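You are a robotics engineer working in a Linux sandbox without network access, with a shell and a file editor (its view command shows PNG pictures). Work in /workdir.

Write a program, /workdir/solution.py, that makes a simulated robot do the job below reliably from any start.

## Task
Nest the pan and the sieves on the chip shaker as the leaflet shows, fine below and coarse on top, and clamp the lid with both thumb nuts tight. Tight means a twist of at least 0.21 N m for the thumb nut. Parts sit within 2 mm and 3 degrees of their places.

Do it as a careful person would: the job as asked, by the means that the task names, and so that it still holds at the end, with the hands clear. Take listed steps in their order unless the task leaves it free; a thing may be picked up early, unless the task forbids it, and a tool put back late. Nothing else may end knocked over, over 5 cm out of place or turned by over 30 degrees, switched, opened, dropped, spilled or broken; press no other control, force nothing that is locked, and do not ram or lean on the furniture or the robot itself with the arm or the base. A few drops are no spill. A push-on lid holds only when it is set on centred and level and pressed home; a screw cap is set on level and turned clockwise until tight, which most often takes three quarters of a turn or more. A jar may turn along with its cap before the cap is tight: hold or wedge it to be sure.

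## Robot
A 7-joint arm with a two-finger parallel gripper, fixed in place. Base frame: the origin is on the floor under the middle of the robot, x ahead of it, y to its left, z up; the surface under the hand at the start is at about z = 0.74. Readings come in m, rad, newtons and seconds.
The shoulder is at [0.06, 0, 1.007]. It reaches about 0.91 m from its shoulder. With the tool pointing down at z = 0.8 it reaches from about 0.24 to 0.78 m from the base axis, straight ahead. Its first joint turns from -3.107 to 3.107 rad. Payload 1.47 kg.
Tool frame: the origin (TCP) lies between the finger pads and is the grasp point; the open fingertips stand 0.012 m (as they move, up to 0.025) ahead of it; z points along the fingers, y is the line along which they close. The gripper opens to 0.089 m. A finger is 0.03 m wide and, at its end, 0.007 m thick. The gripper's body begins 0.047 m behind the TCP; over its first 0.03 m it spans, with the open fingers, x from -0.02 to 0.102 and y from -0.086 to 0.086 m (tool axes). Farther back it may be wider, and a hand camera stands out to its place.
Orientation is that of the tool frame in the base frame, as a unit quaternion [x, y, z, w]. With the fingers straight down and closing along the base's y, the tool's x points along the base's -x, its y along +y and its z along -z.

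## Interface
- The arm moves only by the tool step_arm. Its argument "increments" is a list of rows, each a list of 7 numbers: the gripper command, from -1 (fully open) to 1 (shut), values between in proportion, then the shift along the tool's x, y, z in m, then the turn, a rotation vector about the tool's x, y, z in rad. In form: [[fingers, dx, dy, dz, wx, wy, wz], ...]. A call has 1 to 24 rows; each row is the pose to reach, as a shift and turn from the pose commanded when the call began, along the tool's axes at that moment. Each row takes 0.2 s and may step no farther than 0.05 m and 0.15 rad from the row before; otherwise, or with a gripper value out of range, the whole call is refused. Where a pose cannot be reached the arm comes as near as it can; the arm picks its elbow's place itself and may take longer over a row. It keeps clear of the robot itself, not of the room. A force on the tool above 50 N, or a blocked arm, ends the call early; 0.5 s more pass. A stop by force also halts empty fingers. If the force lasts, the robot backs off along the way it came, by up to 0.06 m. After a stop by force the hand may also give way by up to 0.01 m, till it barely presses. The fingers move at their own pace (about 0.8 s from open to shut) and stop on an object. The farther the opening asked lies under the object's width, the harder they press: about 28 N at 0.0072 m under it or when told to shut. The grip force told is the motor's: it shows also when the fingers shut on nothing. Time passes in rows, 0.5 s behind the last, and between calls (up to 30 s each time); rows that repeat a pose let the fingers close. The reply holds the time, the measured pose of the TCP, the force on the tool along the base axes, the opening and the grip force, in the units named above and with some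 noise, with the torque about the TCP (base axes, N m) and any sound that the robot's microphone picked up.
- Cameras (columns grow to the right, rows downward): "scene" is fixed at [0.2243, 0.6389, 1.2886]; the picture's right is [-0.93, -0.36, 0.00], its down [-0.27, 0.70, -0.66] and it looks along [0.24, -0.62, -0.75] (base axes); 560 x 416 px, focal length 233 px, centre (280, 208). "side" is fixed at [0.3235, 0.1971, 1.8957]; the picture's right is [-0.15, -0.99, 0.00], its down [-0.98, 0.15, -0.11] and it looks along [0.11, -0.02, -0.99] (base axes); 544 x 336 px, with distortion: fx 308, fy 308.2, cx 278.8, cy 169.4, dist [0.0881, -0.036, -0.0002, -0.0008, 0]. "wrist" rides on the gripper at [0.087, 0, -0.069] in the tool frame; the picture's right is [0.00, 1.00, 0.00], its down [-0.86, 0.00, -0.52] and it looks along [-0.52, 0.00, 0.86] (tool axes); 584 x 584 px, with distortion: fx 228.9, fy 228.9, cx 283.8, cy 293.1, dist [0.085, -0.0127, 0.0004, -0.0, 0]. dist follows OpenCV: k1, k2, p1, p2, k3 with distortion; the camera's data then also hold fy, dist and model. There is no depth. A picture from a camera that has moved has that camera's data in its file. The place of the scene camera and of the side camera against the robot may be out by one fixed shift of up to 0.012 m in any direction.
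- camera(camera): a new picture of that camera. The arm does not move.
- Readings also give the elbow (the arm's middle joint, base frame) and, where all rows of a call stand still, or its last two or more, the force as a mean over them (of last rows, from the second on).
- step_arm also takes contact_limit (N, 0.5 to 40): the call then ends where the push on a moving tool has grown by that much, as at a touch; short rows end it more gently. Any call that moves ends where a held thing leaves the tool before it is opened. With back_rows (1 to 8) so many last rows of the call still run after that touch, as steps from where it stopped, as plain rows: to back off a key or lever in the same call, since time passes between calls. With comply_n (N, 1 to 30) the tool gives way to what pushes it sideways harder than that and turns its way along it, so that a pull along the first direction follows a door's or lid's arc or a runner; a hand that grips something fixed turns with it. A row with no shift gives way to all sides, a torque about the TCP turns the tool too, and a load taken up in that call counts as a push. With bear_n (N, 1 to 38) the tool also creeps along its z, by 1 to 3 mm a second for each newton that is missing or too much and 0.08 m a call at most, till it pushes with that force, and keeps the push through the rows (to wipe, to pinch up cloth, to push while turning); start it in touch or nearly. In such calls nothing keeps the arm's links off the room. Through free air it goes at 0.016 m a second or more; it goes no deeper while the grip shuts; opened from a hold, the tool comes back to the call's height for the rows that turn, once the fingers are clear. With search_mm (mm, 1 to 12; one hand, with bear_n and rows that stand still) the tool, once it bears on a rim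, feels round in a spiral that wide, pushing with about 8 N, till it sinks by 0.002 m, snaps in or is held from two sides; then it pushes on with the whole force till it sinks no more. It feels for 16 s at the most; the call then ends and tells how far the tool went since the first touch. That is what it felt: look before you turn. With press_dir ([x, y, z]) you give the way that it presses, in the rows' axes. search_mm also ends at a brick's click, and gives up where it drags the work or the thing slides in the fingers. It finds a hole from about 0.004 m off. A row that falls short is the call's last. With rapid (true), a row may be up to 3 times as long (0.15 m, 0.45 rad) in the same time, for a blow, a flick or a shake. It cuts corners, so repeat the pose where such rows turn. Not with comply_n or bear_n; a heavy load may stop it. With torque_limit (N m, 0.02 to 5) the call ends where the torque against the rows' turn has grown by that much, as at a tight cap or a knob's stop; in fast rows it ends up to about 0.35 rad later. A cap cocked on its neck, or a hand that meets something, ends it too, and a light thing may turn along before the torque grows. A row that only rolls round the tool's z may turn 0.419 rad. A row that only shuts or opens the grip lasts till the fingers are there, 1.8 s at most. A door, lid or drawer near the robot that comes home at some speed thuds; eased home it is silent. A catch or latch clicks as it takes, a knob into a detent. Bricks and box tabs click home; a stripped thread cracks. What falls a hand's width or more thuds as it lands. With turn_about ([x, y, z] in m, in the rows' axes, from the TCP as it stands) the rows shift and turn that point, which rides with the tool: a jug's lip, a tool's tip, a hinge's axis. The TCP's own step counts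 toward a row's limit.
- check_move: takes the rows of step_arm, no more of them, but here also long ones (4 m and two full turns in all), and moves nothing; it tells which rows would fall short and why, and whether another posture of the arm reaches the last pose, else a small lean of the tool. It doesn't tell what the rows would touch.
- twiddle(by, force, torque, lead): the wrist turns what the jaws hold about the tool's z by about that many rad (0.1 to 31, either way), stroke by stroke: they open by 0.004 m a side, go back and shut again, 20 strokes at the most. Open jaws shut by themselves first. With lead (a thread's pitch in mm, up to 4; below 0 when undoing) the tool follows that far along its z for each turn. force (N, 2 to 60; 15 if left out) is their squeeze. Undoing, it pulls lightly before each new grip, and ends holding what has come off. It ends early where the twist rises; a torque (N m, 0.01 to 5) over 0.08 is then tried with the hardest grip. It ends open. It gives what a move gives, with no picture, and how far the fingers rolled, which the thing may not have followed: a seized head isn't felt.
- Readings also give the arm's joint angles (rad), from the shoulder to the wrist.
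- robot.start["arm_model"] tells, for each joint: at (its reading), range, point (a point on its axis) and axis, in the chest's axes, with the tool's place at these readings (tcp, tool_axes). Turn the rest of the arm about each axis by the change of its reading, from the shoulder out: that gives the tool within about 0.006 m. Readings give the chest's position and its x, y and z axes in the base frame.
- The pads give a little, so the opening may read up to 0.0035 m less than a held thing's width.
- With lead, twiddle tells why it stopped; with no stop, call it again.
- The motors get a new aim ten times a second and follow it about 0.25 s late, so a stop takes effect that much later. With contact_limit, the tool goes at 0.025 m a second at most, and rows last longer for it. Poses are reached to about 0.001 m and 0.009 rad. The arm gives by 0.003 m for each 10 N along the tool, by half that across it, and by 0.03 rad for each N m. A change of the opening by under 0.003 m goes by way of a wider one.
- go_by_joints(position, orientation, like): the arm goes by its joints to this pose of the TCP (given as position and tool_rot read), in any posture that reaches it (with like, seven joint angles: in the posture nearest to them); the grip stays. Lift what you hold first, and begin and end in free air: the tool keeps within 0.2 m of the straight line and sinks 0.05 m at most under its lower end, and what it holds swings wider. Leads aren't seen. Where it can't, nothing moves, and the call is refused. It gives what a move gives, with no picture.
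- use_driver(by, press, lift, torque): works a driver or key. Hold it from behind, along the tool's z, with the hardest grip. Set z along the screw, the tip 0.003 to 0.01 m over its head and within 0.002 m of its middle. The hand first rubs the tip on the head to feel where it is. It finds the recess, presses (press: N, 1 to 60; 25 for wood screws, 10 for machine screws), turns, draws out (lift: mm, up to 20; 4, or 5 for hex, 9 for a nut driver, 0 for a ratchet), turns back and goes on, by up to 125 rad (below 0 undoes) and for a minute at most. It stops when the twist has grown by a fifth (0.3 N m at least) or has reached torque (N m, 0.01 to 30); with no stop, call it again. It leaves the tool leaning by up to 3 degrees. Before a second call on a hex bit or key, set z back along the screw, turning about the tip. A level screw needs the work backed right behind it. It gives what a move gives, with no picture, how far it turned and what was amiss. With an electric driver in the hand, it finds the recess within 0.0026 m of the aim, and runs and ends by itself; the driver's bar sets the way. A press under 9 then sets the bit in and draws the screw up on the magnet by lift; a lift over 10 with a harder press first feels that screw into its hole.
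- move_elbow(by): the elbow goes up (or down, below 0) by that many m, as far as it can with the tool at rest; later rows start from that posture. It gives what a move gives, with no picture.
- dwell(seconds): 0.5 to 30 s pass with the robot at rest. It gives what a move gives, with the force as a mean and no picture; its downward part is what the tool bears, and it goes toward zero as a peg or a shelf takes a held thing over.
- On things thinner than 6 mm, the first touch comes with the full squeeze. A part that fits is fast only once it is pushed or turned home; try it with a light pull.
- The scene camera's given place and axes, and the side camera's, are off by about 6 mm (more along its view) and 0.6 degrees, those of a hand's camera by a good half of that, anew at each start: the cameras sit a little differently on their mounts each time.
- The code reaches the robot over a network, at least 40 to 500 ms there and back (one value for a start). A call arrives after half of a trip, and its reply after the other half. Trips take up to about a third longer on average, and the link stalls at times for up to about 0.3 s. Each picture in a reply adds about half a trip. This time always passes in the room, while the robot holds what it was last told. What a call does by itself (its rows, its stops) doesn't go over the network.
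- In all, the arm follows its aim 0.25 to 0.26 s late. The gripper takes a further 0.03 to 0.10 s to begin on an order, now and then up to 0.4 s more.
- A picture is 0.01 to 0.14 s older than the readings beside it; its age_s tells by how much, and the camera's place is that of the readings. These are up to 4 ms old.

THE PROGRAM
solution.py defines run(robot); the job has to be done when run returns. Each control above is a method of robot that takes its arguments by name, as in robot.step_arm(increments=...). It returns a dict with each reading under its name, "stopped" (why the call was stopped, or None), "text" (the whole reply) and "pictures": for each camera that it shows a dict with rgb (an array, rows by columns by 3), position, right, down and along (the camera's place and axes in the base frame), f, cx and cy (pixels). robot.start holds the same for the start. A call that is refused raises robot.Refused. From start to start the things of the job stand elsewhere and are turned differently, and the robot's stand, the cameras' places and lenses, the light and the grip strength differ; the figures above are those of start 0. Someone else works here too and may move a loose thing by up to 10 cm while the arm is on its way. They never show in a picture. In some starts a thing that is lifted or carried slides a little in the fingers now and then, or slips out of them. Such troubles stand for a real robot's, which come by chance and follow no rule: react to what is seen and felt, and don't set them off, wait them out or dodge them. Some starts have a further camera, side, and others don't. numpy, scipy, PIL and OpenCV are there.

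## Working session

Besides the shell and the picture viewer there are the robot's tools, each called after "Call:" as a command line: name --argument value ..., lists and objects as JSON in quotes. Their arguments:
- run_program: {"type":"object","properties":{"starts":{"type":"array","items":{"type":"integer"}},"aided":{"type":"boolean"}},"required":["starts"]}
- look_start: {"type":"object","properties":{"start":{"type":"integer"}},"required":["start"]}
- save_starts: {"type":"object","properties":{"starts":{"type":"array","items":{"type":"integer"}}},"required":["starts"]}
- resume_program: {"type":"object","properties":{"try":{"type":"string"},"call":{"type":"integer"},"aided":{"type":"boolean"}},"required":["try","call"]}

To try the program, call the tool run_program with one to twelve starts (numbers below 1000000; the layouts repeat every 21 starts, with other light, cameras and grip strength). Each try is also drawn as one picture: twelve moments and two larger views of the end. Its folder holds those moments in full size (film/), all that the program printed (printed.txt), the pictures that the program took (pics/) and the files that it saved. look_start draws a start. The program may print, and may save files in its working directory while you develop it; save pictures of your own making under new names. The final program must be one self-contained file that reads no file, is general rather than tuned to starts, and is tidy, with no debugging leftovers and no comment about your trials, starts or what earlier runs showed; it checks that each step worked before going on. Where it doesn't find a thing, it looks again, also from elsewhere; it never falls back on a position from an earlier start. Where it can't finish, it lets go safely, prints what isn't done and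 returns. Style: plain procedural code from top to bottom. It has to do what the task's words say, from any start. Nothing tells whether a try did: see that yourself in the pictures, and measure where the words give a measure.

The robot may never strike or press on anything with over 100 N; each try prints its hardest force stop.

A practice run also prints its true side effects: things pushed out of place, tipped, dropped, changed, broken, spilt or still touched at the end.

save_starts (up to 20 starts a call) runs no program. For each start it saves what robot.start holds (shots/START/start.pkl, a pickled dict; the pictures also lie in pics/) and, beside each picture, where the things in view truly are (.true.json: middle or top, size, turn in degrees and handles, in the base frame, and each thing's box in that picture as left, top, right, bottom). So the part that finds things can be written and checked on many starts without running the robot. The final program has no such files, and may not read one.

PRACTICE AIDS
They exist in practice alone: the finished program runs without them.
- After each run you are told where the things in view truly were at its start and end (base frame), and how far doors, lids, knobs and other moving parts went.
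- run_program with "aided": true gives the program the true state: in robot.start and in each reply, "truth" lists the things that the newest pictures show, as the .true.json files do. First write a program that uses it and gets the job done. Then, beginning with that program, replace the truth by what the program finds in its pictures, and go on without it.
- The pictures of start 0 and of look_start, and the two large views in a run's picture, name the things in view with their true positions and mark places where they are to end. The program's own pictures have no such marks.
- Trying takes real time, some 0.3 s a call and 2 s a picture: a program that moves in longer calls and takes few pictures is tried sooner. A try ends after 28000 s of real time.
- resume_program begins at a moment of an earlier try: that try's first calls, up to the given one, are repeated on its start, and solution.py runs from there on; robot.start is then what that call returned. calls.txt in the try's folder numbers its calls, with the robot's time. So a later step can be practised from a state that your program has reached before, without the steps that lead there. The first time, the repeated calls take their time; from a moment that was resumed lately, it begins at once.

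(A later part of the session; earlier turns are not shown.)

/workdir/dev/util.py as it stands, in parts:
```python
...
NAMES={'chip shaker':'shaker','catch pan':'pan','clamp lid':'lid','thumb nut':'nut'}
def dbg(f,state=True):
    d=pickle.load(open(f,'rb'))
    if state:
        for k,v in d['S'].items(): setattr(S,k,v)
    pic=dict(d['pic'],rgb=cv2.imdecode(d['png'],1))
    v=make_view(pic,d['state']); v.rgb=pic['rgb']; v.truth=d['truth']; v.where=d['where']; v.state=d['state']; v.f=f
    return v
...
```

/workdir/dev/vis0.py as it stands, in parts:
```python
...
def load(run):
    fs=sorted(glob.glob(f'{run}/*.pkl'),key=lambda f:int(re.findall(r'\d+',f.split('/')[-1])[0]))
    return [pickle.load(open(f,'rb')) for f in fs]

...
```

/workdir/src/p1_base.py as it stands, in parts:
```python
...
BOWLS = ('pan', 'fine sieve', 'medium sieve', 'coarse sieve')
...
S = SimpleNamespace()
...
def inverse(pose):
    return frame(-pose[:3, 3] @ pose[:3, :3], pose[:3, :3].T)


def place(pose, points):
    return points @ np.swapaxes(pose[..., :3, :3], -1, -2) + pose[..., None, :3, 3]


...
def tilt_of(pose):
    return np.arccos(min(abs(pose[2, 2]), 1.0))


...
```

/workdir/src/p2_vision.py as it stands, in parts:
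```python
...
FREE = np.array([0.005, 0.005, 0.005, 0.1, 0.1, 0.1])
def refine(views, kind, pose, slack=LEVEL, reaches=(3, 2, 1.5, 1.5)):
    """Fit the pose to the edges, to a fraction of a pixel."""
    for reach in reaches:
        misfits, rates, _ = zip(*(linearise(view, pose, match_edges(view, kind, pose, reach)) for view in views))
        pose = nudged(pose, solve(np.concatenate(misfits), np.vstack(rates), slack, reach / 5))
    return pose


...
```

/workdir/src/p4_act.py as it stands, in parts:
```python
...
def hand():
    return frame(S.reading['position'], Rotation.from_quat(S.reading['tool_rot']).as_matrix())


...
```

Call:
run_program --starts '[0,1,3,5,6,8,10,18]' --aided true

```text
start 0: the program ran to its end; ended at 333 s after 180 calls; force stops 0; side effects: sv nut0 is still touched; picture: runs/014_start0/film.png
truly, at the start (base frame, m): chip shaker middle [0.674, 0.108, 0.844], turned 137.0 degrees; catch pan middle [0.679, -0.118, 0.761], turned -83.0 degrees; fine sieve middle [0.409, 0.519, 0.761], turned 47.0 degrees; medium sieve middle [0.64, -0.309, 0.761], turned -22.0 degrees; coarse sieve middle [0.728, 0.378, 0.761], turned -45.0 degrees; clamp lid middle [0.53, 0.349, 0.755], turned -14.0 degrees; thumb nut middle [0.493, 0.047, 0.748], turned -170.0 degrees; thumb nut middle [0.385, -0.18, 0.748], turned -145.0 degrees
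truly, at the end (base frame, m): chip shaker middle [0.674, 0.108, 0.844], turned 137.0 degrees; catch pan middle [0.674, 0.108, 0.807], turned -141.0 degrees; fine sieve middle [0.673, 0.108, 0.841], turned -27.0 degrees; medium sieve middle [0.673, 0.108, 0.875], turned 10.0 degrees; coarse sieve middle [0.673, 0.108, 0.909], turned -134.0 degrees; clamp lid middle [0.673, 0.109, 0.945], turned -43.0 degrees; thumb nut middle [-0.095, 0.667, 1.077], turned -91.0 degrees; thumb nut middle [0.385, -0.18, 0.748], turned -145.0 degrees
Not done: the shaker is not to be seen
end t 332.1 views 57 cpu 67

start 1: the program ran to its end; ended at 701 s after 432 calls; force stops 0; side effects: none; picture: runs/014_start1/film.png
truly, at the start (base frame, m): chip shaker middle [0.483, 0.293, 0.844], turned 46.0 degrees; catch pan middle [0.737, 0.316, 0.761], turned -90.0 degrees; fine sieve middle [0.221, 0.618, 0.761], turned -2.0 degrees; medium sieve middle [0.828, 0.092, 0.761], turned -136.0 degrees; coarse sieve middle [0.518, 0.541, 0.761], turned -141.0 degrees; clamp lid middle [0.261, 0.422, 0.755], turned 33.0 degrees; thumb nut middle [0.671, 0.187, 0.748], turned 145.0 degrees; thumb nut middle [0.657, 0.387, 0.748], turned 67.0 degrees
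truly, at the end (base frame, m): chip shaker middle [0.483, 0.293, 0.844], turned 46.0 degrees; catch pan middle [0.483, 0.293, 0.807], turned -150.0 degrees; fine sieve middle [0.483, 0.293, 0.841], turned -45.0 degrees; medium sieve middle [0.484, 0.294, 0.875], turned 180.0 degrees; coarse sieve middle [0.485, 0.294, 0.909], turned -170.0 degrees; clamp lid middle [0.484, 0.294, 0.945], turned -135.0 degrees; thumb nut middle [0.433, 0.242, 0.944], turned -166.0 degrees; thumb nut middle [0.534, 0.345, 0.944], turned -125.0 degrees
end t 701.2 views 65 cpu 50

start 3: the program ran to its end; ended at 459 s after 263 calls; force stops 0; side effects: sv nut0 is still touched; picture: runs/014_start3/film.png
truly, at the start (base frame, m): chip shaker middle [0.678, -0.291, 0.844], turned 101.0 degrees; catch pan middle [0.397, -0.44, 0.761], turned 130.0 degrees; fine sieve middle [0.635, 0.22, 0.761], turned -12.0 degrees; medium sieve middle [0.643, -0.588, 0.761], turned -147.0 degrees; coarse sieve middle [0.63, -0.011, 0.761], turned 159.0 degrees; clamp lid middle [0.354, -0.014, 0.755], turned -160.0 degrees; thumb nut middle [0.407, -0.218, 0.748], turned 36.0 degrees; thumb nut middle [0.454, -0.136, 0.748], turned 168.0 degrees
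truly, at the end (base frame, m): chip shaker middle [0.678, -0.291, 0.844], turned 101.0 degrees; catch pan middle [0.679, -0.291, 0.807], turned 111.0 degrees; fine sieve middle [0.679, -0.291, 0.841], turned -89.0 degrees; medium sieve middle [0.68, -0.291, 0.875], turned -92.0 degrees; coarse sieve middle [0.679, -0.291, 0.909], turned -159.0 degrees; clamp lid middle [0.679, -0.291, 0.945], turned -79.0 degrees; thumb nut middle [0.187, 0.669, 1.076], turned -176.0 degrees; thumb nut middle [0.454, -0.136, 0.748], turned 168.0 degrees
Not done: the shaker is not to be seen
end t 458.6 views 93 cpu 135

start 5: the program ran to its end; ended at 838 s after 455 calls; force stops 0; side effects: none; picture: runs/014_start5/film.png
truly, at the start (base frame, m): chip shaker middle [0.509, -0.169, 0.844], turned -166.0 degrees; catch pan middle [0.746, -0.393, 0.761], turned 178.0 degrees; fine sieve middle [0.584, 0.0, 0.761], turned -2.0 degrees; medium sieve middle [0.69, -0.59, 0.761], turned -137.0 degrees; coarse sieve middle [0.751, -0.003, 0.761], turned -158.0 degrees; clamp lid middle [0.384, 0.049, 0.755], turned 93.0 degrees; thumb nut middle [0.37, -0.309, 0.748], turned -35.0 degrees; thumb nut middle [0.32, -0.405, 0.748], turned -169.0 degrees
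truly, at the end (base frame, m): chip shaker middle [0.509, -0.168, 0.844], turned -166.0 degrees; catch pan middle [0.509, -0.169, 0.807], turned -47.0 degrees; fine sieve middle [0.509, -0.168, 0.841], turned -2.0 degrees; medium sieve middle [0.508, -0.169, 0.875], turned 148.0 degrees; coarse sieve middle [0.508, -0.169, 0.909], turned 170.0 degrees; clamp lid middle [0.508, -0.17, 0.945], turned 14.0 degrees; thumb nut middle [0.579, -0.151, 0.944], turned 152.0 degrees; thumb nut middle [0.439, -0.186, 0.944], turned -102.0 degrees
end t 838.1 views 75 cpu 54

start 6: the program ran to its end; ended at 457 s after 263 calls; force stops 0; side effects: sv nut1 is still touched; picture: runs/014_start6/film.png
truly, at the start (base frame, m): chip shaker middle [0.623, -0.205, 0.844], turned -80.0 degrees; catch pan middle [0.311, -0.328, 0.761], turned -79.0 degrees; fine sieve middle [0.727, 0.136, 0.761], turned -13.0 degrees; medium sieve middle [0.689, -0.515, 0.761], turned -81.0 degrees; coarse sieve middle [0.732, -0.003, 0.761], turned -103.0 degrees; clamp lid middle [0.393, -0.03, 0.755], turned 148.0 degrees; thumb nut middle [0.424, -0.154, 0.748], turned 176.0 degrees; thumb nut middle [0.767, -0.307, 0.748], turned -64.0 degrees
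truly, at the end (base frame, m): chip shaker middle [0.623, -0.205, 0.844], turned -80.0 degrees; catch pan middle [0.624, -0.205, 0.807], turned -124.0 degrees; fine sieve middle [0.624, -0.205, 0.841], turned -50.0 degrees; medium sieve middle [0.623, -0.205, 0.875], turned -159.0 degrees; coarse sieve middle [0.623, -0.204, 0.909], turned -125.0 degrees; clamp lid middle [0.624, -0.204, 0.945], turned 100.0 degrees; thumb nut middle [0.424, -0.154, 0.748], turned 176.0 degrees; thumb nut middle [0.623, -0.214, 1.03], turned 74.0 degrees; leaflet middle [0.952, -0.014, 0.873], turned -90.0 degrees
Not done: the shaker does not stay where it is seen
end t 456.9 views 79 cpu 85

start 8: the program ran to its end; ended at 573 s after 341 calls; force stops 0; side effects: sv nut1 is still touched; picture: runs/014_start8/film.png
truly, at the start (base frame, m): chip shaker middle [0.383, -0.402, 0.844], turned 13.0 degrees; catch pan middle [0.641, -0.284, 0.761], turned 140.0 degrees; fine sieve middle [0.739, 0.166, 0.761], turned -25.0 degrees; medium sieve middle [0.727, -0.569, 0.761], turned -114.0 degrees; coarse sieve middle [0.683, -0.06, 0.761], turned -51.0 degrees; clamp lid middle [0.446, 0.041, 0.755], turned -100.0 degrees; thumb nut middle [0.463, -0.19, 0.748], turned 102.0 degrees; thumb nut middle [0.576, -0.146, 0.748], turned 10.0 degrees
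truly, at the end (base frame, m): chip shaker middle [0.383, -0.402, 0.844], turned 13.0 degrees; catch pan middle [0.383, -0.403, 0.807], turned -147.0 degrees; fine sieve middle [0.383, -0.402, 0.841], turned -43.0 degrees; medium sieve middle [0.383, -0.402, 0.875], turned -177.0 degrees; coarse sieve middle [0.383, -0.403, 0.909], turned -98.0 degrees; clamp lid middle [0.383, -0.403, 0.945], turned -167.0 degrees; thumb nut middle [0.454, -0.386, 0.945], turned -147.0 degrees; thumb nut middle [0.384, -0.402, 1.029], turned 73.0 degrees
Not done: the shaker does not stay where it is seen
end t 573.2 views 97 cpu 96

start 10: the program ran to its end; ended at 593 s after 353 calls; force stops 0; side effects: none; picture: runs/014_start10/film.png
truly, at the start (base frame, m): chip shaker middle [0.678, -0.11, 0.844], turned -13.0 degrees; catch pan middle [0.711, -0.284, 0.761], turned 63.0 degrees; fine sieve middle [0.7, 0.247, 0.761], turned -70.0 degrees; medium sieve middle [0.662, -0.5, 0.761], turned -75.0 degrees; coarse sieve middle [0.7, 0.101, 0.761], turned 5.0 degrees; clamp lid middle [0.484, 0.269, 0.755], turned 119.0 degrees; thumb nut middle [0.519, -0.32, 0.748], turned 40.0 degrees; thumb nut middle [0.42, -0.241, 0.748], turned 120.0 degrees
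truly, at the end (base frame, m): chip shaker middle [0.678, -0.11, 0.844], turned -13.0 degrees; catch pan middle [0.678, -0.111, 0.807], turned 6.0 degrees; fine sieve middle [0.679, -0.111, 0.841], turned -114.0 degrees; medium sieve middle [0.679, -0.11, 0.875], turned 17.0 degrees; coarse sieve middle [0.68, -0.111, 0.909], turned -24.0 degrees; clamp lid middle [0.68, -0.11, 0.945], turned 167.0 degrees; thumb nut middle [0.541, 0.13, 0.748], turned 105.0 degrees; thumb nut middle [0.314, -0.151, 0.748], turned 3.0 degrees
Not done: the nut could not be brought to its place
end t 592.8 views 109 cpu 102

start 18: the program ran to its end; ended at 680 s after 413 calls; force stops 0; side effects: none; picture: runs/014_start18/film.png
truly, at the start (base frame, m): chip shaker middle [0.47, -0.222, 0.844], turned 6.0 degrees; catch pan middle [0.66, -0.457, 0.761], turned -135.0 degrees; fine sieve middle [0.59, 0.138, 0.761], turned -24.0 degrees; medium sieve middle [0.455, -0.599, 0.761], turned -135.0 degrees; coarse sieve middle [0.66, -0.015, 0.761], turned -89.0 degrees; clamp lid middle [0.388, 0.017, 0.755], turned 31.0 degrees; thumb nut middle [0.664, -0.178, 0.748], turned 20.0 degrees; thumb nut middle [0.621, -0.322, 0.748], turned -22.0 degrees
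truly, at the end (base frame, m): chip shaker middle [0.47, -0.222, 0.844], turned 6.0 degrees; catch pan middle [0.471, -0.221, 0.807], turned 6.0 degrees; fine sieve middle [0.471, -0.221, 0.841], turned -34.0 degrees; medium sieve middle [0.472, -0.221, 0.875], turned -115.0 degrees; coarse sieve middle [0.473, -0.22, 0.909], turned -114.0 degrees; clamp lid middle [0.471, -0.222, 0.945], turned 5.0 degrees; thumb nut middle [0.542, -0.215, 0.944], turned 176.0 degrees; thumb nut middle [0.399, -0.229, 0.944], turned 1.0 degrees
end t 679.5 views 59 cpu 40
```

```bash
cd /workdir; grep -E "look|see_on_stack|> stack|shaker_stays" runs/014_start18/trace.txt | grep -E "sieve|pan|lid|shaker" | cut -c1-260 | head -50; awk '/fit_part \[5/{f=1} f' runs/014_start18/trace.txt | head -84 | cut -c1-200
```

```text
   6.6 #4      look 0  chip shaker[0.47, -0.222, 0.844]y6.0t0 catch pan[0.66, -0.457, 0.761]y-135.0t0 fine sieve[0.59, 0.138, 0.761]y-24.0t0 medium sieve[0.455, -0.599, 0.761]y-135.0t0 coarse sieve[0.66, -0.015, 0.761]y-89.0t0 clamp lid[0.388, 0.017, 0.755]y31
  51.4 #27      look 8  catch pan[0.66, -0.455, 0.817]y-135.0t0
  58.2 #30      look 9  catch pan[0.471, -0.222, 1.006]y6.0t0
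  58.2 #30      < shaker_stays  = True
  60.6 #32      look 10  catch pan[0.47, -0.221, 0.826]y6.0t0
  68.2 #38     look 11  catch pan[0.471, -0.222, 0.807]y6.0t0
  87.5 #50      look 14  fine sieve[0.59, 0.14, 0.817]y-25.0t0
  91.8 #53      look 15  fine sieve[0.47, -0.222, 1.006]y-34.0t0
  91.8 #53      < shaker_stays  = True
  93.9 #55      look 16  fine sieve[0.472, -0.222, 0.863]y-34.0t0
 100.1 #60     look 17  catch pan[0.471, -0.221, 0.807]y6.0t0 fine sieve[0.471, -0.221, 0.841]y-34.0t0
 119.7 #74      look 20  medium sieve[0.454, -0.598, 0.817]y-136.0t0
 124.3 #77      look 21  medium sieve[0.47, -0.221, 1.007]y-114.0t0
 124.3 #77      < shaker_stays  = True
 126.2 #79      look 22  medium sieve[0.469, -0.221, 0.894]y-115.0t1
 135.7 #87     look 23  fine sieve[0.47, -0.221, 0.841]y-34.0t0 medium sieve[0.471, -0.222, 0.875]y-114.0t0
 153.7 #99      look 26  coarse sieve[0.66, -0.015, 0.817]y-90.0t0
 158.0 #102     look 27  coarse sieve[0.471, -0.222, 1.007]y-114.0t0
 158.0 #102     < shaker_stays  = True
 159.7 #104     look 28  coarse sieve[0.47, -0.222, 0.929]y-114.0t0
 166.3 #109    look 29  coarse sieve[0.472, -0.221, 0.909]y-114.0t0
 183.2 #122     look 32  clamp lid[0.388, 0.017, 0.809]y31.0t0
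 187.8 #125     look 33  clamp lid[0.47, -0.221, 1.011]y6.0t1
 187.8 #125     < shaker_stays  = True
 190.0 #127     look 34  clamp lid[0.471, -0.223, 0.97]y5.0t1
 210.9 #131     look 35  fine sieve[0.471, -0.22, 0.841]y-34.0t0 medium sieve[0.472, -0.22, 0.875]y-115.0t0 coarse sieve[0.473, -0.219, 0.909]y-114.0t0 clamp lid[0.472, -0.221, 0.945]y6.0t0
 214.8 #134    look 36  coarse sieve[0.473, -0.22, 0.909]y-114.0t0 clamp lid[0.471, -0.221, 0.945]y6.0t0
 237.2 #151     < shaker_stays  = True
 379.4 #235     < shaker_stays  = True
 581.3 #351    look 56  medium sieve[0.471, -0.22, 0.875]y-114.0t0 clamp lid[0.471, -0.221, 0.945]y6.0t1 thumb nut[0.399, -0.229, 0.944]y1.0t0
 661.9 #398    look 57  medium sieve[0.472, -0.221, 0.875]y-115.0t0 clamp lid[0.471, -0.222, 0.945]y5.0t0 thumb nut[0.542, -0.215, 0.944]y176.0t0
 214.8 #134  > fit_part [5]
 214.8 #134   > fetch [nut, <0.5419 -0.2144 0.9414 y5.9 t0.0>, <0.5419 -0.2144 0.9414 y5.9 t0.0>]
 214.8 #134    > locate [nut, <0.5419 -0.2144 0.9414 y5.9 t0.0>, <0.5419 -0.2144 0.9414 y5.9 t0.0>]
 214.8 #134      < turning_grip  = [<0.0000 0.0000 0.0272 y0.0 t0.0 v>, 1.4814, -2.3186]
 214.8 #134     < choose_grip [nut, <0.6635 -0.1783 0.7384 y6.8 t0.0>, <0.5419 -0.2144 0.9414 y5.9 t0.0>] = way(<0.6635 -0.1783 0.7656 y-23.2 t0.0 v> c0.012)
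 216.4 #135     step 2  <0.4736 -0.2140 1.0276 y-81.2 t1.2 v> F [-0.2, 0.3, 0.1] M [-0.02, 0.0, 0.03] g 0.0479 j3 -0.037  
 218.3 #136     go_b 0  <0.6632 -0.1782 1.0283 y-23.0 t0.1 v> F [0.2, -0.3, -0.9] M [-0.02, 0.03, 0.03] g 0.0479 j3 0.005  
 218.3 #137     look 37 
 218.3 #137     < note_parts  = [[nut, <0.6641 -0.1782 0.7384 y2.4 t0.0>], [nut, <0.6206 -0.3224 0.7384 y-4.9 t0.0>]]
 218.3 #137    < locate  = <0.6641 -0.1782 0.7384 y2.4 t0.0>
 218.3 #137     < turning_grip  = [<0.0000 0.0000 0.0272 y0.0 t0.0 v>, 1.4814, -2.3186]
 218.3 #137    < choose_grip [nut, <0.6641 -0.1782 0.7384 y2.4 t0.0>, <0.5419 -0.2144 0.9414 y5.9 t0.0>] = way(<0.6641 -0.1782 0.7656 y-27.6 t0.0 v> c0.012)
 218.3 #137    > grasp [nut, <0.6641 -0.1782 0.7384 y2.4 t0.0>, way(<0.6641 -0.1782 0.7656 y-27.6 t0.0 v> c0.012)]
 220.2 #138     go_b 0  <0.6641 -0.1779 1.0284 y-27.7 t0.2 v> F [-0.5, -0.6, -0.5] M [0.0, 0.02, 0.02] g 0.0479 j3 -0.009  
 222.3 #139     step 8  <0.6619 -0.1775 0.8200 y-27.7 t0.1 v> F [-0.7, -0.2, -0.5] M [0.02, 0.01, 0.0] g 0.0479 j3 -0.014  
 222.3 #140     look 38 
 222.3 #140     < best_fit  = [<0.6635 -0.1780 0.7384 y3.3 t0.0>, 0.8290]
 223.5 #141     step 2  <0.6641 -0.1781 0.8015 y-26.6 t0.0 v> F [-0.4, 0.9, 0.7] M [0.01, 0.0, 0.01] g 0.0479 j3 -0.01  
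 224.5 #142     step 2  <0.6637 -0.1791 0.8002 y-26.6 t0.0 v> F [-0.3, 0.2, 0.7] M [-0.01, 0.0, -0.02] g 0.0479 j3 -0.01  
 225.5 #143     step 2  <0.6639 -0.1778 0.8014 y-26.6 t0.0 v> F [0.7, 0.6, -0.6] M [-0.01, -0.02, 0.03] g 0.0479 j3 -0.01  
 226.5 #144     step 2  <0.6639 -0.1780 0.8000 y-26.6 t0.0 v> F [-0.9, 0.2, -1.2] M [-0.01, 0.03, -0.01] g 0.0479 j3 -0.01  
 228.7 #145     step 8 {'contact_limit': 4} <0.6635 -0.1777 0.7644 y-26.6 t0.0 v> F [0.0, -0.6, -0.1] M [0.0, 0.02, -0.02] g 0.0479 j3 -0.012  
 230.0 #146     step 2  <0.6638 -0.1780 0.7651 y-26.6 t0.0 v> F [0.7, -0.4, 0.7] M [-0.05, 0.06, 0.0] g 0.0291 j3 -0.012  mean force: [-0.04, -0.1, 0.61]
 231.6 #147     step 5  <0.6640 -0.1774 0.8191 y-26.6 t0.0 v> F [-0.5, 0.1, -0.3] M [0.0, 0.03, 0.0] g 0.0291 j3 -0.014  
 231.6 #148     look 39  thumb nut[0.664, -0.178, 0.802]y20.0t0
 231.6 #148     < best_fit  = [<0.6645 -0.1775 0.7927 y-25.5 t1.9>, 0.8556]
 231.6 #148     load [-0.0003  0.      0.0267] axis [ 0.  0. -1.] True
 234.0 #149     step 8  <0.6643 -0.1793 1.0301 y-27.7 t0.1 v> F [-0.4, -0.2, 0.2] M [-0.05, 0.02, 0.01] g 0.0286 j3 -0.026  
 234.0 #149   > start_nut [5]
 234.0 #149    > bring [5]
 237.2 #150     go_b 0  <0.5419 -0.2140 1.0289 y85.1 t0.1 v> F [1.2, 0.4, -1.1] M [0.03, -0.02, -0.02] g 0.0286 j3 0.021  
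 237.2 #151     look 40  thumb nut[0.542, -0.214, 1.012]y132.0t0
 237.2 #151     < best_fit  = [<0.5417 -0.2134 1.0025 y86.6 t1.8>, 0.8634]
 237.2 #151     load [-0.0003  0.      0.0267] axis [ 0.  0. -1.] True
 237.2 #151      < best_fit  = [<0.4701 -0.2229 0.7384 y5.9 t0.0>, 0.5246]
 237.2 #151     < shaker_stays  = True
 237.2 #151    < bring  = <0.5419 -0.2144 0.9414 y84.9 t0.0>
 237.2 #151    > insert [<0.5419 -0.2144 0.9414 y84.9 t0.0>, 0.0040]
 238.8 #152     step 3  <0.5423 -0.2146 0.9834 y84.9 t0.1 v> F [-1.4, -0.4, -1.8] M [0.0, -0.03, 0.0] g 0.0286 j3 0.019  
 238.8 #153     look 41  thumb nut[0.542, -0.214, 0.966]y131.0t1
 238.8 #153     < best_fit  = [<0.5421 -0.2146 0.9565 y86.4 t1.3>, 0.8610]
 238.8 #153     load [-0.0003  0.      0.0267] axis [ 0.  0. -1.] True
 240.0 #154     step 2  <0.5413 -0.2139 0.9766 y84.9 t0.3 v> F [-0.4, 0.4, -0.3] M [0.01, 0.03, 0.0] g 0.0286 j3 0.019  
 241.0 #155     step 2  <0.5424 -0.2143 0.9754 y84.9 t0.3 v> F [0.2, 0.1, -1.3] M [0.01, -0.01, -0.01] g 0.0286 j3 0.019  
 242.5 #156     step 6 {'contact_limit': 3} <0.5429 -0.2136 0.9726 y84.9 t0.3 v> F [0.0, -0.4, -0.2] M [0.02, -0.01, 0.0] g 0.0286 j3 0.019 stopped in row 5: the force on the tool changed by as much a
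 249.8 #157     step 2 {'bear_n': 8, 'search_mm': 4} <0.5419 -0.2150 0.9682 y84.6 t0.9 v> F [0.6, -0.3, -0.7] M [-0.02, 0.0, -0.04] g 0.0286 j3 0.017 stopped in row 2: it sank and bears again, or is h
 249.8 #158     look 42  thumb nut[0.542, -0.215, 0.951]y131.0t0
 249.8 #158     < best_fit  = [<0.5420 -0.2155 0.9410 y86.2 t1.3>, 0.8438]
 249.8 #158     load [-0.0003  0.      0.0267] axis [ 0.  0. -1.] True
 251.3 #159    step 3 {'contact_limit': 3} <0.5419 -0.2150 0.9682 y84.7 t0.8 v> F [0.5, -1.0, -0.1] M [-0.01, 0.02, 0.02] g 0.0286 j3 0.017 stopped in row 3: the force on the tool changed by as much a
 256.6 #160    step 24 {'torque_limit': 0.15} <0.5419 -0.2143 0.9675 y-95.3 t0.9 v> F [0.2, 3.2, -0.3] M [-0.04, -0.01, 0.01] g 0.0286 j3 -0.234  
 257.9 #161    step 4 {'contact_limit': 4} <0.5419 -0.2143 0.9675 y-95.2 t0.9 v> F [-1.4, 0.7, -1.2] M [0.01, 0.02, -0.04] g 0.0286 j3 -0.234 stopped in row 3: the force on the tool changed by as much
 259.5 #162    step 5 {'contact_limit': 6} <0.5419 -0.2143 0.9675 y-95.1 t1.1 v> F [0.1, 0.8, 0.0] M [0.04, -0.01, 0.0] g 0.0286 j3 -0.234 stopped in row 5: the force on the tool changed by as much as
 260.7 #163    step 2  <0.5419 -0.2143 0.9675 y-95.2 t1.1 v> F [-0.2, 0.3, 0.2] M [-0.01, 0.02, 0.01] g 0.0481 j3 -0.234  mean force: [-0.32, -0.09, -0.28]
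 260.7 #163   < start_nut  = <0.5419 -0.2144 0.9408 y-95.1 t0.0>
 260.7 #163  < fit_part  = <0.5419 -0.2144 0.9408 y-95.1 t0.0>
 260.7 #163  > run_down [<0.5419 -0.2144 0.9408 y-95.1 t0.0>, 0.0008]
 260.7 #163   < turning_grip  = [<0.0000 0.0000 0.0272 y0.0 t0.0 v>, 1.4814, -2.3186]
 261.8 #164   step 2  <0.5424 -0.2147 0.9679 y-95.2 t0.3 v> F [-0.3, -1.0, 0.0] M [-0.01, 0.0, -0.03] g 0.0481 j3 -0.234  
 261.8 #165    look 43 
 261.8 #165    < best_fit  = [<0.5419 -0.2144 0.9420 y-94.7 t0.0>, 0.8255]
 261.8 #165   < see_nut  = [<0.5419 -0.2144 0.9420 y-94.7 t0.0>, 0.8255]
 261.8 #165   > stroke [<0.5419 -0.2144 0.9408 y-95.1 t0.0>, [<0.0000 0.0000 0.0272 y0.0 t0.0 v>, 1.4814, -2.3186], 28.0230, 0.2800, 0.1500]
 264.4 #166    step 9  <0.5421 -0.2142 0.9676 y85.1 t0.2 v> F [0.3, 0.6, -0.1] M [-0.03, 0.03, 0.02] g 0.0481 j3 0.009  
 265.4 #167    step 2  <0.5422 -0.2141 0.9678 y85.1 t0.2 v> F [0.1, 0.0, 0.0] M [-0.01, 0.03, -0.04] g 0.0481 j3 0.007  
 266.8 #168    step 2  <0.5420 -0.2143 0.9680 y84.9 t0.4 v> F [2.3, -0.8, -0.5] M [0.0, 0.03, -0.03] g 0.0288 j3 0.007  mean force: [1.43, -0.6, 0.17]
 269.9 #169    step 13 {'torque_limit': 0.15} <0.5420 -0.2148 0.9673 y-95.3 t0.2 v> F [0.7, -0.4, 0.0] M [-0.02, 0.0, 0.02] g 0.0288 j3 -0.251  
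 271.3 #170    step 2  <0.5420 -0.2148 0.9673 y-95.3 t0.2 v> F [0.5, 0.0, -0.5] M [0.0, 0.0, -0.01] g 0.0441 j3 -0.25  mean force: [0.22, -0.03, -0.06]
 271.3 #170   < stroke  = [<0.5419 -0.2144 0.9402 y-95.3 t0.0>, None]
 271.3 #170   > stroke [<0.5419 -0.2144 0.9402 y-95.3 t0.0>, [<0.0000 0.0000 0.0272 y0.0 t0.0 v>, 1.4814, -2.3186], 24.8786, 0.2800, 0.1500]
 273.7 #171    step 9  <0.5418 -0.2143 0.9683 y85.1 t0.1 v> F [-0.6, -0.6, 0.4] M [-0.03, 0.01, -0.01] g 0.0441 j3 -0.009  
 274.7 #172    step 2  <0.5417 -0.2150 0.9671 y84.4 t0.4 v> F [-0.4, -0.8, 0.1] M [0.02, 0.02, -0.01] g 0.0441 j3 -0.01  
 276.1 #173    step 2  <0.5420 -0.2151 0.9673 y84.4 t0.5 v> F [4.0, -1.1, 0.4] M [-0.04, -0.05, 0.0] g 0.0288 j3 -0.01  mean force: [1.64, -0.33, 0.05]
 279.2 #174    step 13 {'torque_limit': 0.15} <0.5420 -0.2145 0.9667 y-95.6 t0.4 v> F [1.3, 0.0, -1.2] M [0.04, -0.07, 0.01] g 0.0288 j3 -0.267  
 280.4 #175    step 2  <0.5421 -0.2144 0.9680 y-95.5 t0.3 v> F [0.9, -0.5, 0.8] M [0.0, 0.0, 0.0] g 0.0439 j3 -0.267  mean force: [0.28, 0.18, -0.43]
 280.4 #175   < stroke  = [<0.5419 -0.2144 0.9395 y-95.3 t0.0>, None]
 280.4 #175   > stroke [<0.5419 -0.2144 0.9395 y-95.3 t0.0>, [<0.0000 0.0000 0.0272 y0.0 t0.0 v>, 1.4814, -2.3186], 21.7370, 0.2800, 0.1500]
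 282.8 #176    step 9  <0.5423 -0.2151 0.9674 y84.5 t0.5 v> F [0.5, 0.4, 0.1] M [0.01, -0.03, -0.02] g 0.0439 j3 -0.017  
 283.8 #177    step 2  <0.5412 -0.2146 0.9661 y85.1 t0.3 v> F [0.2, 0.7, -0.2] M [0.0, 0.0, -0.02] g 0.0439 j3 -0.017  
 284.8 #178    step 2  <0.5423 -0.2149 0.9667 y84.9 t0.2 v> F [0.2, 0.1, -0.2] M [-0.01, 0.0, 0.01] g 0.0439 j3 -0.017  
 286.1 #179    step 2  <0.5418 -0.2147 0.9663 y84.9 t0.2 v> F [0.5, -0.3, -0.8] M [-0.01, 0.06, 0.0] g 0.0286 j3 -0.017  mean force: [0.02, -0.03, 0.14]
 289.3 #180    step 13 {'torque_limit': 0.15} <0.5422 -0.2142 0.9658 y-94.9 t0.2 v> F [0.0, -2.2, -0.6] M [0.02, -0.02, -0.04] g 0.0286 j3 -0.276  
 290.5 #181    step 2  <0.5431 -0.2142 0.9669 y-95.1 t0.2 v> F [0.5, 0.7, -0.3] M [0.03, 0.01, -0.04] g 0.0439 j3 -0.274  mean force: [0.35, -0.24, -0.36]
 290.5 #181   < stroke  = [<0.5419 -0.2144 0.9389 y-95.1 t0.0>, None]
```

```bash
cd /workdir; f=runs/014_start18/trace.txt; awk '/> stack \[4/{f=1} f&&/fit_part \[5/{exit} f' $f | cut -c1-330; awk '/fit_part \[5/{f=1} f' $f | grep -E "look|see_nut|torque_limit|tighten|run_down|search" | cut -c1-210 | tail -62
```

```text
 185.6 #123   > stack [4]
 185.6 #123    > bring [4]
 187.8 #124     go_b 0  <0.4694 -0.2194 1.0289 y-84.2 t0.7 v> F [-0.3, 0.0, -1.1] M [-0.02, 0.02, 0.01] g 0.0253 j3 -0.033  
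 187.8 #125     look 33  clamp lid[0.47, -0.221, 1.011]y6.0t1
 187.8 #125     < best_fit  = [<0.4701 -0.2205 0.9950 y-173.9 t0.3>, 0.7515]
 187.8 #125     load [ 0.0017 -0.0006  0.0338] axis [-0.0085 -0.0019 -1.    ] True
 187.8 #125      < best_fit  = [<0.4702 -0.2220 0.7384 y5.9 t0.0>, 0.7408]
 187.8 #125     < shaker_stays  = True
 187.8 #125    < bring  = <0.4703 -0.2218 0.9284 y-174.1 t0.0>
 187.8 #125    > insert [<0.4703 -0.2218 0.9284 y-174.1 t0.0>, 0.0140]
 190.0 #126     step 3  <0.4711 -0.2214 0.9881 y-84.6 t0.7 v> F [-0.2, 0.1, -1.7] M [0.03, -0.01, -0.03] g 0.0253 j3 -0.038  
 190.0 #127     look 34  clamp lid[0.471, -0.223, 0.97]y5.0t1
 190.0 #127     < best_fit  = [<0.4720 -0.2224 0.9542 y-174.4 t1.0>, 0.7319]
 190.0 #127     load [ 0.0015 -0.0006  0.0339] axis [ 0.005  -0.0031 -1.    ] True
 191.3 #128     step 2  <0.4698 -0.2199 0.9791 y-84.2 t0.4 v> F [-0.8, -0.1, -1.5] M [0.03, 0.03, -0.01] g 0.0253 j3 -0.033  
 193.2 #129     step 12 {'contact_limit': 3} <0.4689 -0.2203 0.9733 y-84.2 t0.3 v> F [0.4, 0.8, -3.2] M [0.02, -0.05, -0.01] g 0.0253 j3 -0.035 stopped in row 6: the force on the tool changed by as much as was aske 
 210.9 #130     step 2 {'bear_n': 8, 'search_mm': 4} <0.4712 -0.2185 0.9612 y-82.3 t1.4 v> F [-6.3, -5.0, 6.3] M [-0.03, -0.12, -0.12] g 0.0253 j3 -0.04  mean force: [0.33, -0.37, 5.9] | the tool went since the first touch: [0.0024, 0.0022, -0.0014]
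 210.9 #131     look 35  fine sieve[0.471, -0.22, 0.841]y-34.0t0 medium sieve[0.472, -0.22, 0.875]y-115.0t0 coarse sieve[0.473, -0.219, 0.909]y-114.0t0 clamp lid[0.472, -0.221, 0.945]y6.0t0
 210.9 #131     < best_fit  = [<0.4717 -0.2205 0.9285 y-173.9 t0.6>, 0.6619]
 210.9 #131     load [ 0.0013 -0.0004  0.0328] axis [ 0.0133 -0.0021 -0.9999] True
 213.3 #132    step 2  <0.4710 -0.2185 0.9612 y-82.3 t1.3 v> F [-0.2, -0.1, 0.3] M [0.03, 0.02, -0.01] g 0.0479 j3 -0.04  mean force: [-0.12, -0.02, 0.3]
 214.8 #133    step 5  <0.4734 -0.2139 1.0076 y-81.2 t1.2 v> F [0.2, 0.4, -0.6] M [-0.03, 0.03, -0.03] g 0.0479 j3 -0.037  
 214.8 #134    look 36  coarse sieve[0.473, -0.22, 0.909]y-114.0t0 clamp lid[0.471, -0.221, 0.945]y6.0t0
 214.8 #134     < best_fit  = [<0.4710 -0.2204 0.9284 y-174.2 t1.1>, 0.7130]
 214.8 #134    < see_on_stack  = <0.4710 -0.2204 0.9284 y-174.2 t1.1>
 373.7 #232     look 49  thumb nut[0.623, -0.322, 0.803]y-21.0t1
 379.4 #235     look 50  thumb nut[0.399, -0.229, 1.01]y87.0t0
 381.0 #237     look 51  thumb nut[0.398, -0.229, 0.968]y87.0t0
 390.2 #241    step 24 {'torque_limit': 0.15} <0.3990 -0.2287 0.9692 y-105.2 t0.4 v> F [-2.2, 4.5, -0.8] M [0.03, 0.19, 0.05] g 0.0293 j3 0.195  
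 394.6 #244  > run_down [<0.3987 -0.2292 0.9408 y-105.2 t0.0>, 0.0008]
 395.6 #246    look 52  thumb nut[0.399, -0.229, 0.951]y-92.0t0
 395.6 #246   < see_nut  = [<0.3987 -0.2292 0.9418 y-106.3 t0.0>, 0.8051]
 403.7 #250    step 13 {'torque_limit': 0.15} <0.3988 -0.2294 0.9679 y-105.2 t0.2 v> F [5.6, -3.9, 0.1] M [0.04, 0.01, 0.07] g 0.0286 j3 0.166  
 413.9 #255    step 13 {'torque_limit': 0.15} <0.3988 -0.2293 0.9664 y-135.2 t0.5 v> F [0.5, 0.1, -1.3] M [0.01, -0.03, -0.02] g 0.0288 j3 0.187  
 423.7 #260    step 13 {'torque_limit': 0.15} <0.3987 -0.2293 0.9666 y-135.1 t0.1 v> F [3.2, -0.3, 0.2] M [0.06, 0.06, 0.04] g 0.0287 j3 0.168  
 424.9 #262    look 53  thumb nut[0.399, -0.229, 0.949]y89.0t0
 424.9 #262   < see_nut  = [<0.3987 -0.2292 0.9396 y-136.2 t0.0>, 0.7718]
 434.1 #267    step 13 {'torque_limit': 0.15} <0.3993 -0.2289 0.9654 y-135.2 t0.3 v> F [3.4, 1.8, -0.6] M [0.02, 0.0, 0.03] g 0.029 j3 0.148  
 444.3 #273    step 13 {'torque_limit': 0.15} <0.3985 -0.2299 0.9653 y-105.7 t0.3 v> F [0.9, -2.3, -0.6] M [-0.16, 0.04, 0.03] g 0.0288 j3 0.096  
 453.4 #278    step 13 {'torque_limit': 0.15} <0.3989 -0.2292 0.9638 y-106.1 t0.1 v> F [0.8, 2.1, -1.9] M [0.05, -0.02, 0.01] g 0.0288 j3 0.143  
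 454.6 #280    look 54  thumb nut[0.399, -0.229, 0.947]y-91.0t0
 454.6 #280   < see_nut  = [<0.3987 -0.2292 0.9379 y-106.4 t0.0>, 0.7769]
 462.7 #284    step 13 {'torque_limit': 0.15} <0.3989 -0.2296 0.9636 y-106.0 t0.2 v> F [-3.7, 1.7, -0.8] M [-0.02, -0.01, 0.04] g 0.0287 j3 0.12  
 472.8 #290    step 13 {'torque_limit': 0.15} <0.3989 -0.2291 0.9635 y-105.8 t0.3 v> F [4.0, -2.4, 0.1] M [-0.03, 0.0, 0.04] g 0.029 j3 0.117  
 483.1 #296    step 12 {'torque_limit': 0.15} <0.3987 -0.2300 0.9625 y-91.1 t0.1 v> F [0.6, -3.2, 0.6] M [0.01, 0.01, -0.01] g 0.0288 j3 0.016  
 484.3 #298    look 55  thumb nut[0.399, -0.229, 0.945]y104.0t0
 484.3 #298   < see_nut  = [<0.3987 -0.2292 0.9364 y-91.6 t0.0>, 0.8336]
 484.3 #298  < run_down  = <0.3987 -0.2292 0.9352 y-91.1 t0.0>
 484.3 #298  > tighten [<0.3987 -0.2292 0.9352 y-91.1 t0.0>]
 492.2 #302    step 13 {'torque_limit': 0.28} <0.3989 -0.2295 0.9623 y25.7 t0.5 v> F [-0.3, -2.7, 1.3] M [-0.01, 0.03, 0.05] g 0.0286 j3 -0.126  
 495.4 #303    step 13 {'torque_limit': 0.28} <0.3989 -0.2295 0.9622 y-7.2 t0.5 v> F [0.5, -2.1, -0.2] M [-0.03, 0.05, -0.02] g 0.0286 j3 -0.087  
 503.5 #308    step 13 {'torque_limit': 0.28} <0.3999 -0.2289 0.9622 y20.1 t0.4 v> F [3.9, -1.4, 0.5] M [0.02, 0.05, 0.05] g 0.0289 j3 -0.136  
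 506.7 #309    step 13 {'torque_limit': 0.28} <0.3998 -0.2297 0.9621 y-13.0 t0.5 v> F [2.6, -2.8, -0.6] M [0.0, 0.04, 0.01] g 0.0289 j3 -0.093  
 515.8 #315    step 13 {'torque_limit': 0.28} <0.3989 -0.2292 0.9613 y14.5 t0.1 v> F [3.0, -1.6, 0.3] M [0.0, 0.01, 0.02] g 0.0288 j3 -0.073  
 518.9 #316    step 13 {'torque_limit': 0.28} <0.3988 -0.2292 0.9611 y-18.5 t0.2 v> F [2.8, -4.1, -0.1] M [0.1, 0.0, 0.01] g 0.0288 j3 -0.035  
 527.6 #321    step 13 {'torque_limit': 0.28} <0.3992 -0.2290 0.9613 y38.4 t0.1 v> F [-0.5, -2.0, 1.8] M [0.01, 0.0, 0.05] g 0.0286 j3 -0.14  
 530.8 #322    step 13 {'torque_limit': 0.28} <0.3996 -0.2293 0.9614 y5.7 t0.1 v> F [0.0, -3.7, 0.3] M [-0.02, 0.02, 0.01] g 0.0286 j3 -0.099  
 540.6 #328    step 13 {'torque_limit': 0.28} <0.3982 -0.2297 0.9619 y32.6 t0.2 v> F [1.5, -0.7, -2.5] M [-0.08, -0.01, -0.02] g 0.0289 j3 -0.155  
 543.8 #329    step 13 {'torque_limit': 0.28} <0.3982 -0.2294 0.9618 y-0.2 t0.2 v> F [-0.3, 1.0, -2.6] M [0.01, -0.03, 0.0] g 0.0289 j3 -0.112  
 554.0 #335    step 13 {'torque_limit': 0.28} <0.3989 -0.2293 0.9611 y27.1 t0.5 v> F [3.3, -0.9, 0.4] M [0.04, 0.01, 0.01] g 0.0288 j3 -0.098  
 557.2 #336    step 13 {'torque_limit': 0.28} <0.3990 -0.2294 0.9610 y-5.8 t0.4 v> F [4.1, -1.0, 0.0] M [-0.05, -0.14, 0.0] g 0.0288 j3 -0.054  
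 568.1 #343    step 13 {'torque_limit': 0.28} <0.3988 -0.2295 0.9609 y21.3 t0.1 v> F [-0.8, -0.3, 0.6] M [-0.04, -0.01, 0.02] g 0.0288 j3 -0.113  
 573.4 #344    step 13 {'torque_limit': 0.28} <0.3988 -0.2295 0.9608 y-11.6 t0.0 v> F [-0.9, -0.9, -0.3] M [0.02, -0.03, 0.22] g 0.0288 j3 -0.073  
 580.1 #349    step 13 {'torque_limit': 0.28} <0.3989 -0.2294 0.9613 y45.2 t0.3 v> F [0.8, -0.2, 0.1] M [-0.04, -0.02, -0.15] g 0.0288 j3 -0.169 stopped in row 3: the torque grew by the amount asked; the comman
 581.3 #351    look 56  medium sieve[0.471, -0.22, 0.875]y-114.0t0 clamp lid[0.471, -0.221, 0.945]y6.0t1 thumb nut[0.399, -0.229, 0.944]y1.0t0
 581.3 #351   < see_nut  = [<0.3987 -0.2292 0.9351 y45.9 t0.0>, 0.8277]
 581.3 #351  < tighten  = <0.3987 -0.2292 0.9336 y45.4 t0.0>
 581.3 #351  > tighten [<0.5419 -0.2144 0.9352 y-80.9 t0.0>]
 598.6 #362    step 13 {'torque_limit': 0.28} <0.5422 -0.2143 0.9629 y36.5 t0.3 v> F [0.8, -0.2, -0.5] M [-0.01, -0.01, 0.02] g 0.0286 j3 -0.089  
 601.8 #363    step 13 {'torque_limit': 0.28} <0.5423 -0.2145 0.9627 y3.6 t0.2 v> F [0.2, -0.2, 0.2] M [0.01, -0.01, 0.05] g 0.0286 j3 -0.136  
 610.0 #368    step 13 {'torque_limit': 0.28} <0.5424 -0.2143 0.9622 y30.6 t0.1 v> F [0.6, -2.2, 1.1] M [0.03, 0.01, 0.07] g 0.0291 j3 -0.099  
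 613.2 #369    step 13 {'torque_limit': 0.28} <0.5424 -0.2145 0.9621 y-2.2 t0.1 v> F [3.8, -1.7, -0.1] M [-0.01, 0.0, 0.05] g 0.0291 j3 -0.147  
 621.3 #374    step 13 {'torque_limit': 0.28} <0.5424 -0.2142 0.9619 y25.1 t0.2 v> F [2.8, -1.2, -1.3] M [0.07, 0.07, 0.09] g 0.029 j3 -0.11  
 624.5 #375    step 13 {'torque_limit': 0.28} <0.5425 -0.2145 0.9619 y-8.1 t0.2 v> F [2.9, -3.2, 0.1] M [0.08, 0.05, 0.12] g 0.029 j3 -0.157  
 633.6 #380    step 13 {'torque_limit': 0.28} <0.5423 -0.2143 0.9626 y49.0 t0.1 v> F [0.2, 2.5, 3.1] M [0.0, 0.02, 0.08] g 0.0285 j3 -0.079  
 636.8 #381    step 13 {'torque_limit': 0.28} <0.5425 -0.2146 0.9625 y16.3 t0.3 v> F [-0.2, 0.2, -0.2] M [-0.01, -0.01, 0.12] g 0.0285 j3 -0.124  
 649.2 #389    step 13 {'torque_limit': 0.28} <0.5420 -0.2143 0.9613 y43.4 t0.2 v> F [-2.3, 0.0, 0.1] M [-0.09, 0.03, 0.22] g 0.0292 j3 -0.089  
 652.8 #390    step 13 {'torque_limit': 0.28} <0.5422 -0.2144 0.9612 y10.6 t0.2 v> F [0.4, -0.1, 0.1] M [0.16, -0.07, 0.16] g 0.0292 j3 -0.136  
 659.8 #396    step 13 {'torque_limit': 0.28} <0.5422 -0.2142 0.9611 y69.8 t0.4 v> F [-0.9, 1.0, 3.7] M [0.06, -0.03, -0.04] g 0.0289 j3 -0.052 stopped in row 2: the torque grew by the amount asked; the command
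 661.9 #398    look 57  medium sieve[0.472, -0.221, 0.875]y-115.0t0 clamp lid[0.471, -0.222, 0.945]y5.0t0 thumb nut[0.542, -0.215, 0.944]y176.0t0
 661.9 #398   < see_nut  = [<0.5419 -0.2144 0.9355 y69.2 t0.0>, 0.8521]
 661.9 #398  < tighten  = <0.5419 -0.2144 0.9341 y69.8 t0.0>
 661.9 #398  > tighten [<0.3987 -0.2292 0.9336 y45.4 t0.0>]
 676.7 #410    step 13 {'torque_limit': 0.28} <0.3992 -0.2287 0.9609 y44.9 t0.4 v> F [0.2, 1.3, 0.1] M [-0.18, -0.13, -0.05] g 0.0291 j3 -0.012 stopped in row 2: the torque grew by the amount asked; the command
 677.9 #412    look 58 
 677.9 #412   < see_nut  = [<0.3987 -0.2292 0.9350 y46.5 t0.0>, 0.8298]
 677.9 #412  < tighten  = <0.3987 -0.2292 0.9336 y44.7 t0.0>
```

```bash
cd /workdir; head -c 900 runs/014_start18/calls.txt; echo; python3 - <<'E'
import pickle,glob
seen=set()
for f in sorted(glob.glob('/workdir/runs/014_start*/v*.pkl')):
    d=pickle.load(open(f,'rb')); s=d['state'].get('stopped')
    if s and s[17:60] not in seen: seen.add(s[17:60]); print(s)
E
grep -h -o "stopped in row [0-9]*: .*" runs/014_*/trace.txt | cut -c17-250 | sed 's/[0-9.-]\+/N/g' | sort | uniq -c | sort -rn | head
cat > t17.py <<'E'
exec(open('dev/util.py').read())
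from collections import defaultdict
rec=defaultdict(list)
for f in sorted(sum((glob.glob(a+'/v*.pkl') for a in sys.argv[1:]),[])):
    d=pickle.load(open(f,'rb'))
    if not d['S']['held']: continue
    v=dbg(f); k=S.held
    ts=[t for t in v.truth if NAMES.get(t['name'],t['name'])==k]
    if not ts: continue
    t=min(ts,key=lambda t:np.linalg.norm(t['centre']-v.hand[:3,3]))
    if tilt_of(v.hand)>0.05 or np.linalg.norm(t['centre']-v.hand[:3,3])>0.07: continue
    pose=refine([v],k,v.hand@S.load,FREE)
    c=place(pose,np.array([[0,0,t['size'][2]/2]]))[0]
    loc=lambda p:place(inverse(v.hand),np.array([p]))[0]*1000
    key=k if k not in BOWLS else f'bowl{np.sign(S.load[1,3])}'
    rec[key].append((*loc(t['centre']),*(loc(c)-loc(t['centre'])),(S.table-0.74)*1000))
for k,r in rec.items():
    a=np.array(r); print(k,len(a),'truth in tool',a[:,:3].mean(0).round(2),a[:,:3].std(0).round(2),'fit-truth',a[:,3:6].mean(0).round(2),a[:,3:6].std(0).round(2),'table',a[:,6].mean().round(2))
E
python3 t17.py 'runs/014_*'
```

```text
1 1.4 s step_arm
2 3.2 s step_arm
3 6.6 s go_by_joints
4 6.7 s camera
5 9.1 s go_by_joints
6 9.2 s camera
7 10.8 s go_by_joints
8 10.9 s camera
9 21.9 s go_by_joints
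10 22.0 s camera
11 25.0 s go_by_joints
12 25.1 s camera
13 28.1 s go_by_joints
14 28.2 s camera
15 36.0 s go_by_joints
16 36.0 s camera
17 39.6 s step_arm
18 40.5 s go_by_joints
19 42.9 s step_arm
20 43.0 s camera
21 44.1 s step_arm
22 45.1 s step_arm
23 46.0 s step_arm
24 48.4 s step_arm
25 49.8 s step_arm
26 51.4 s step_arm
27 51.4 s camera
28 54.6 s step_arm
29 58.2 s go_by_joints
30 58.2 s camera
31 60.6 s step_arm
32 60.7 s camera
33 61.9 s step_arm
34 62.9 s step_arm
35 65.3 s step_arm
36 66.7 s step_arm
37 68.2 s step_arm
38 68.3 s camera
39 71.2 s step_arm
40 73.8 s go_by_joints
41 73.8 s camera
42 78.0 s go_by_joints
43 80.2 s step_arm
44 80.2 s camera
45 81.3 s step_arm
46 82.3 s step_arm
47 84.5 s step_arm
48 85.
stopped in row 2: it sank and bears again, or is held from two sides; the commanded pose is now the measured one
     27 : the force on the tool changed by as much as was aske 
      7 N: the force on the tool changed by as much as was ask 
      7 : the torque grew by the amount asked; the commanded p 
      7 : the torque grew by the amount asked; the c]
      3 : it sank and bears again, or is held from two sides;  mean force: [N, N, N] | the tool went since the first touch: [N, N, N]
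      2 N: the torque grew by the amount asked; the commanded  
      2 N: the torque grew by the amount asked; the ]
      1 : the held thing left the tool; the commanded pose is  
bowl1.0 70 truth in tool [ 0.04 48.31 22.9 ] [0.57 0.42 2.29] fit-truth [-0.1   0.1   0.39] [0.43 0.54 1.26] table -0.86
bowl-1.0 30 truth in tool [ -0.06 -48.35  22.73] [0.66 0.51 1.76] fit-truth [ 0.03 -0.13  0.53] [0.39 0.45 0.72] table -1.07
lid 23 truth in tool [ 0.03 -0.13 18.49] [1.33 0.42 1.4 ] fit-truth [-0.28  0.07  0.91] [0.51 0.73 0.88] table -0.93
nut 94 truth in tool [-3.38  0.04 20.02] [4.4  0.33 2.74] fit-truth [-0.31 -0.14  0.95] [0.83 0.42 1.1 ] table -1.09
```

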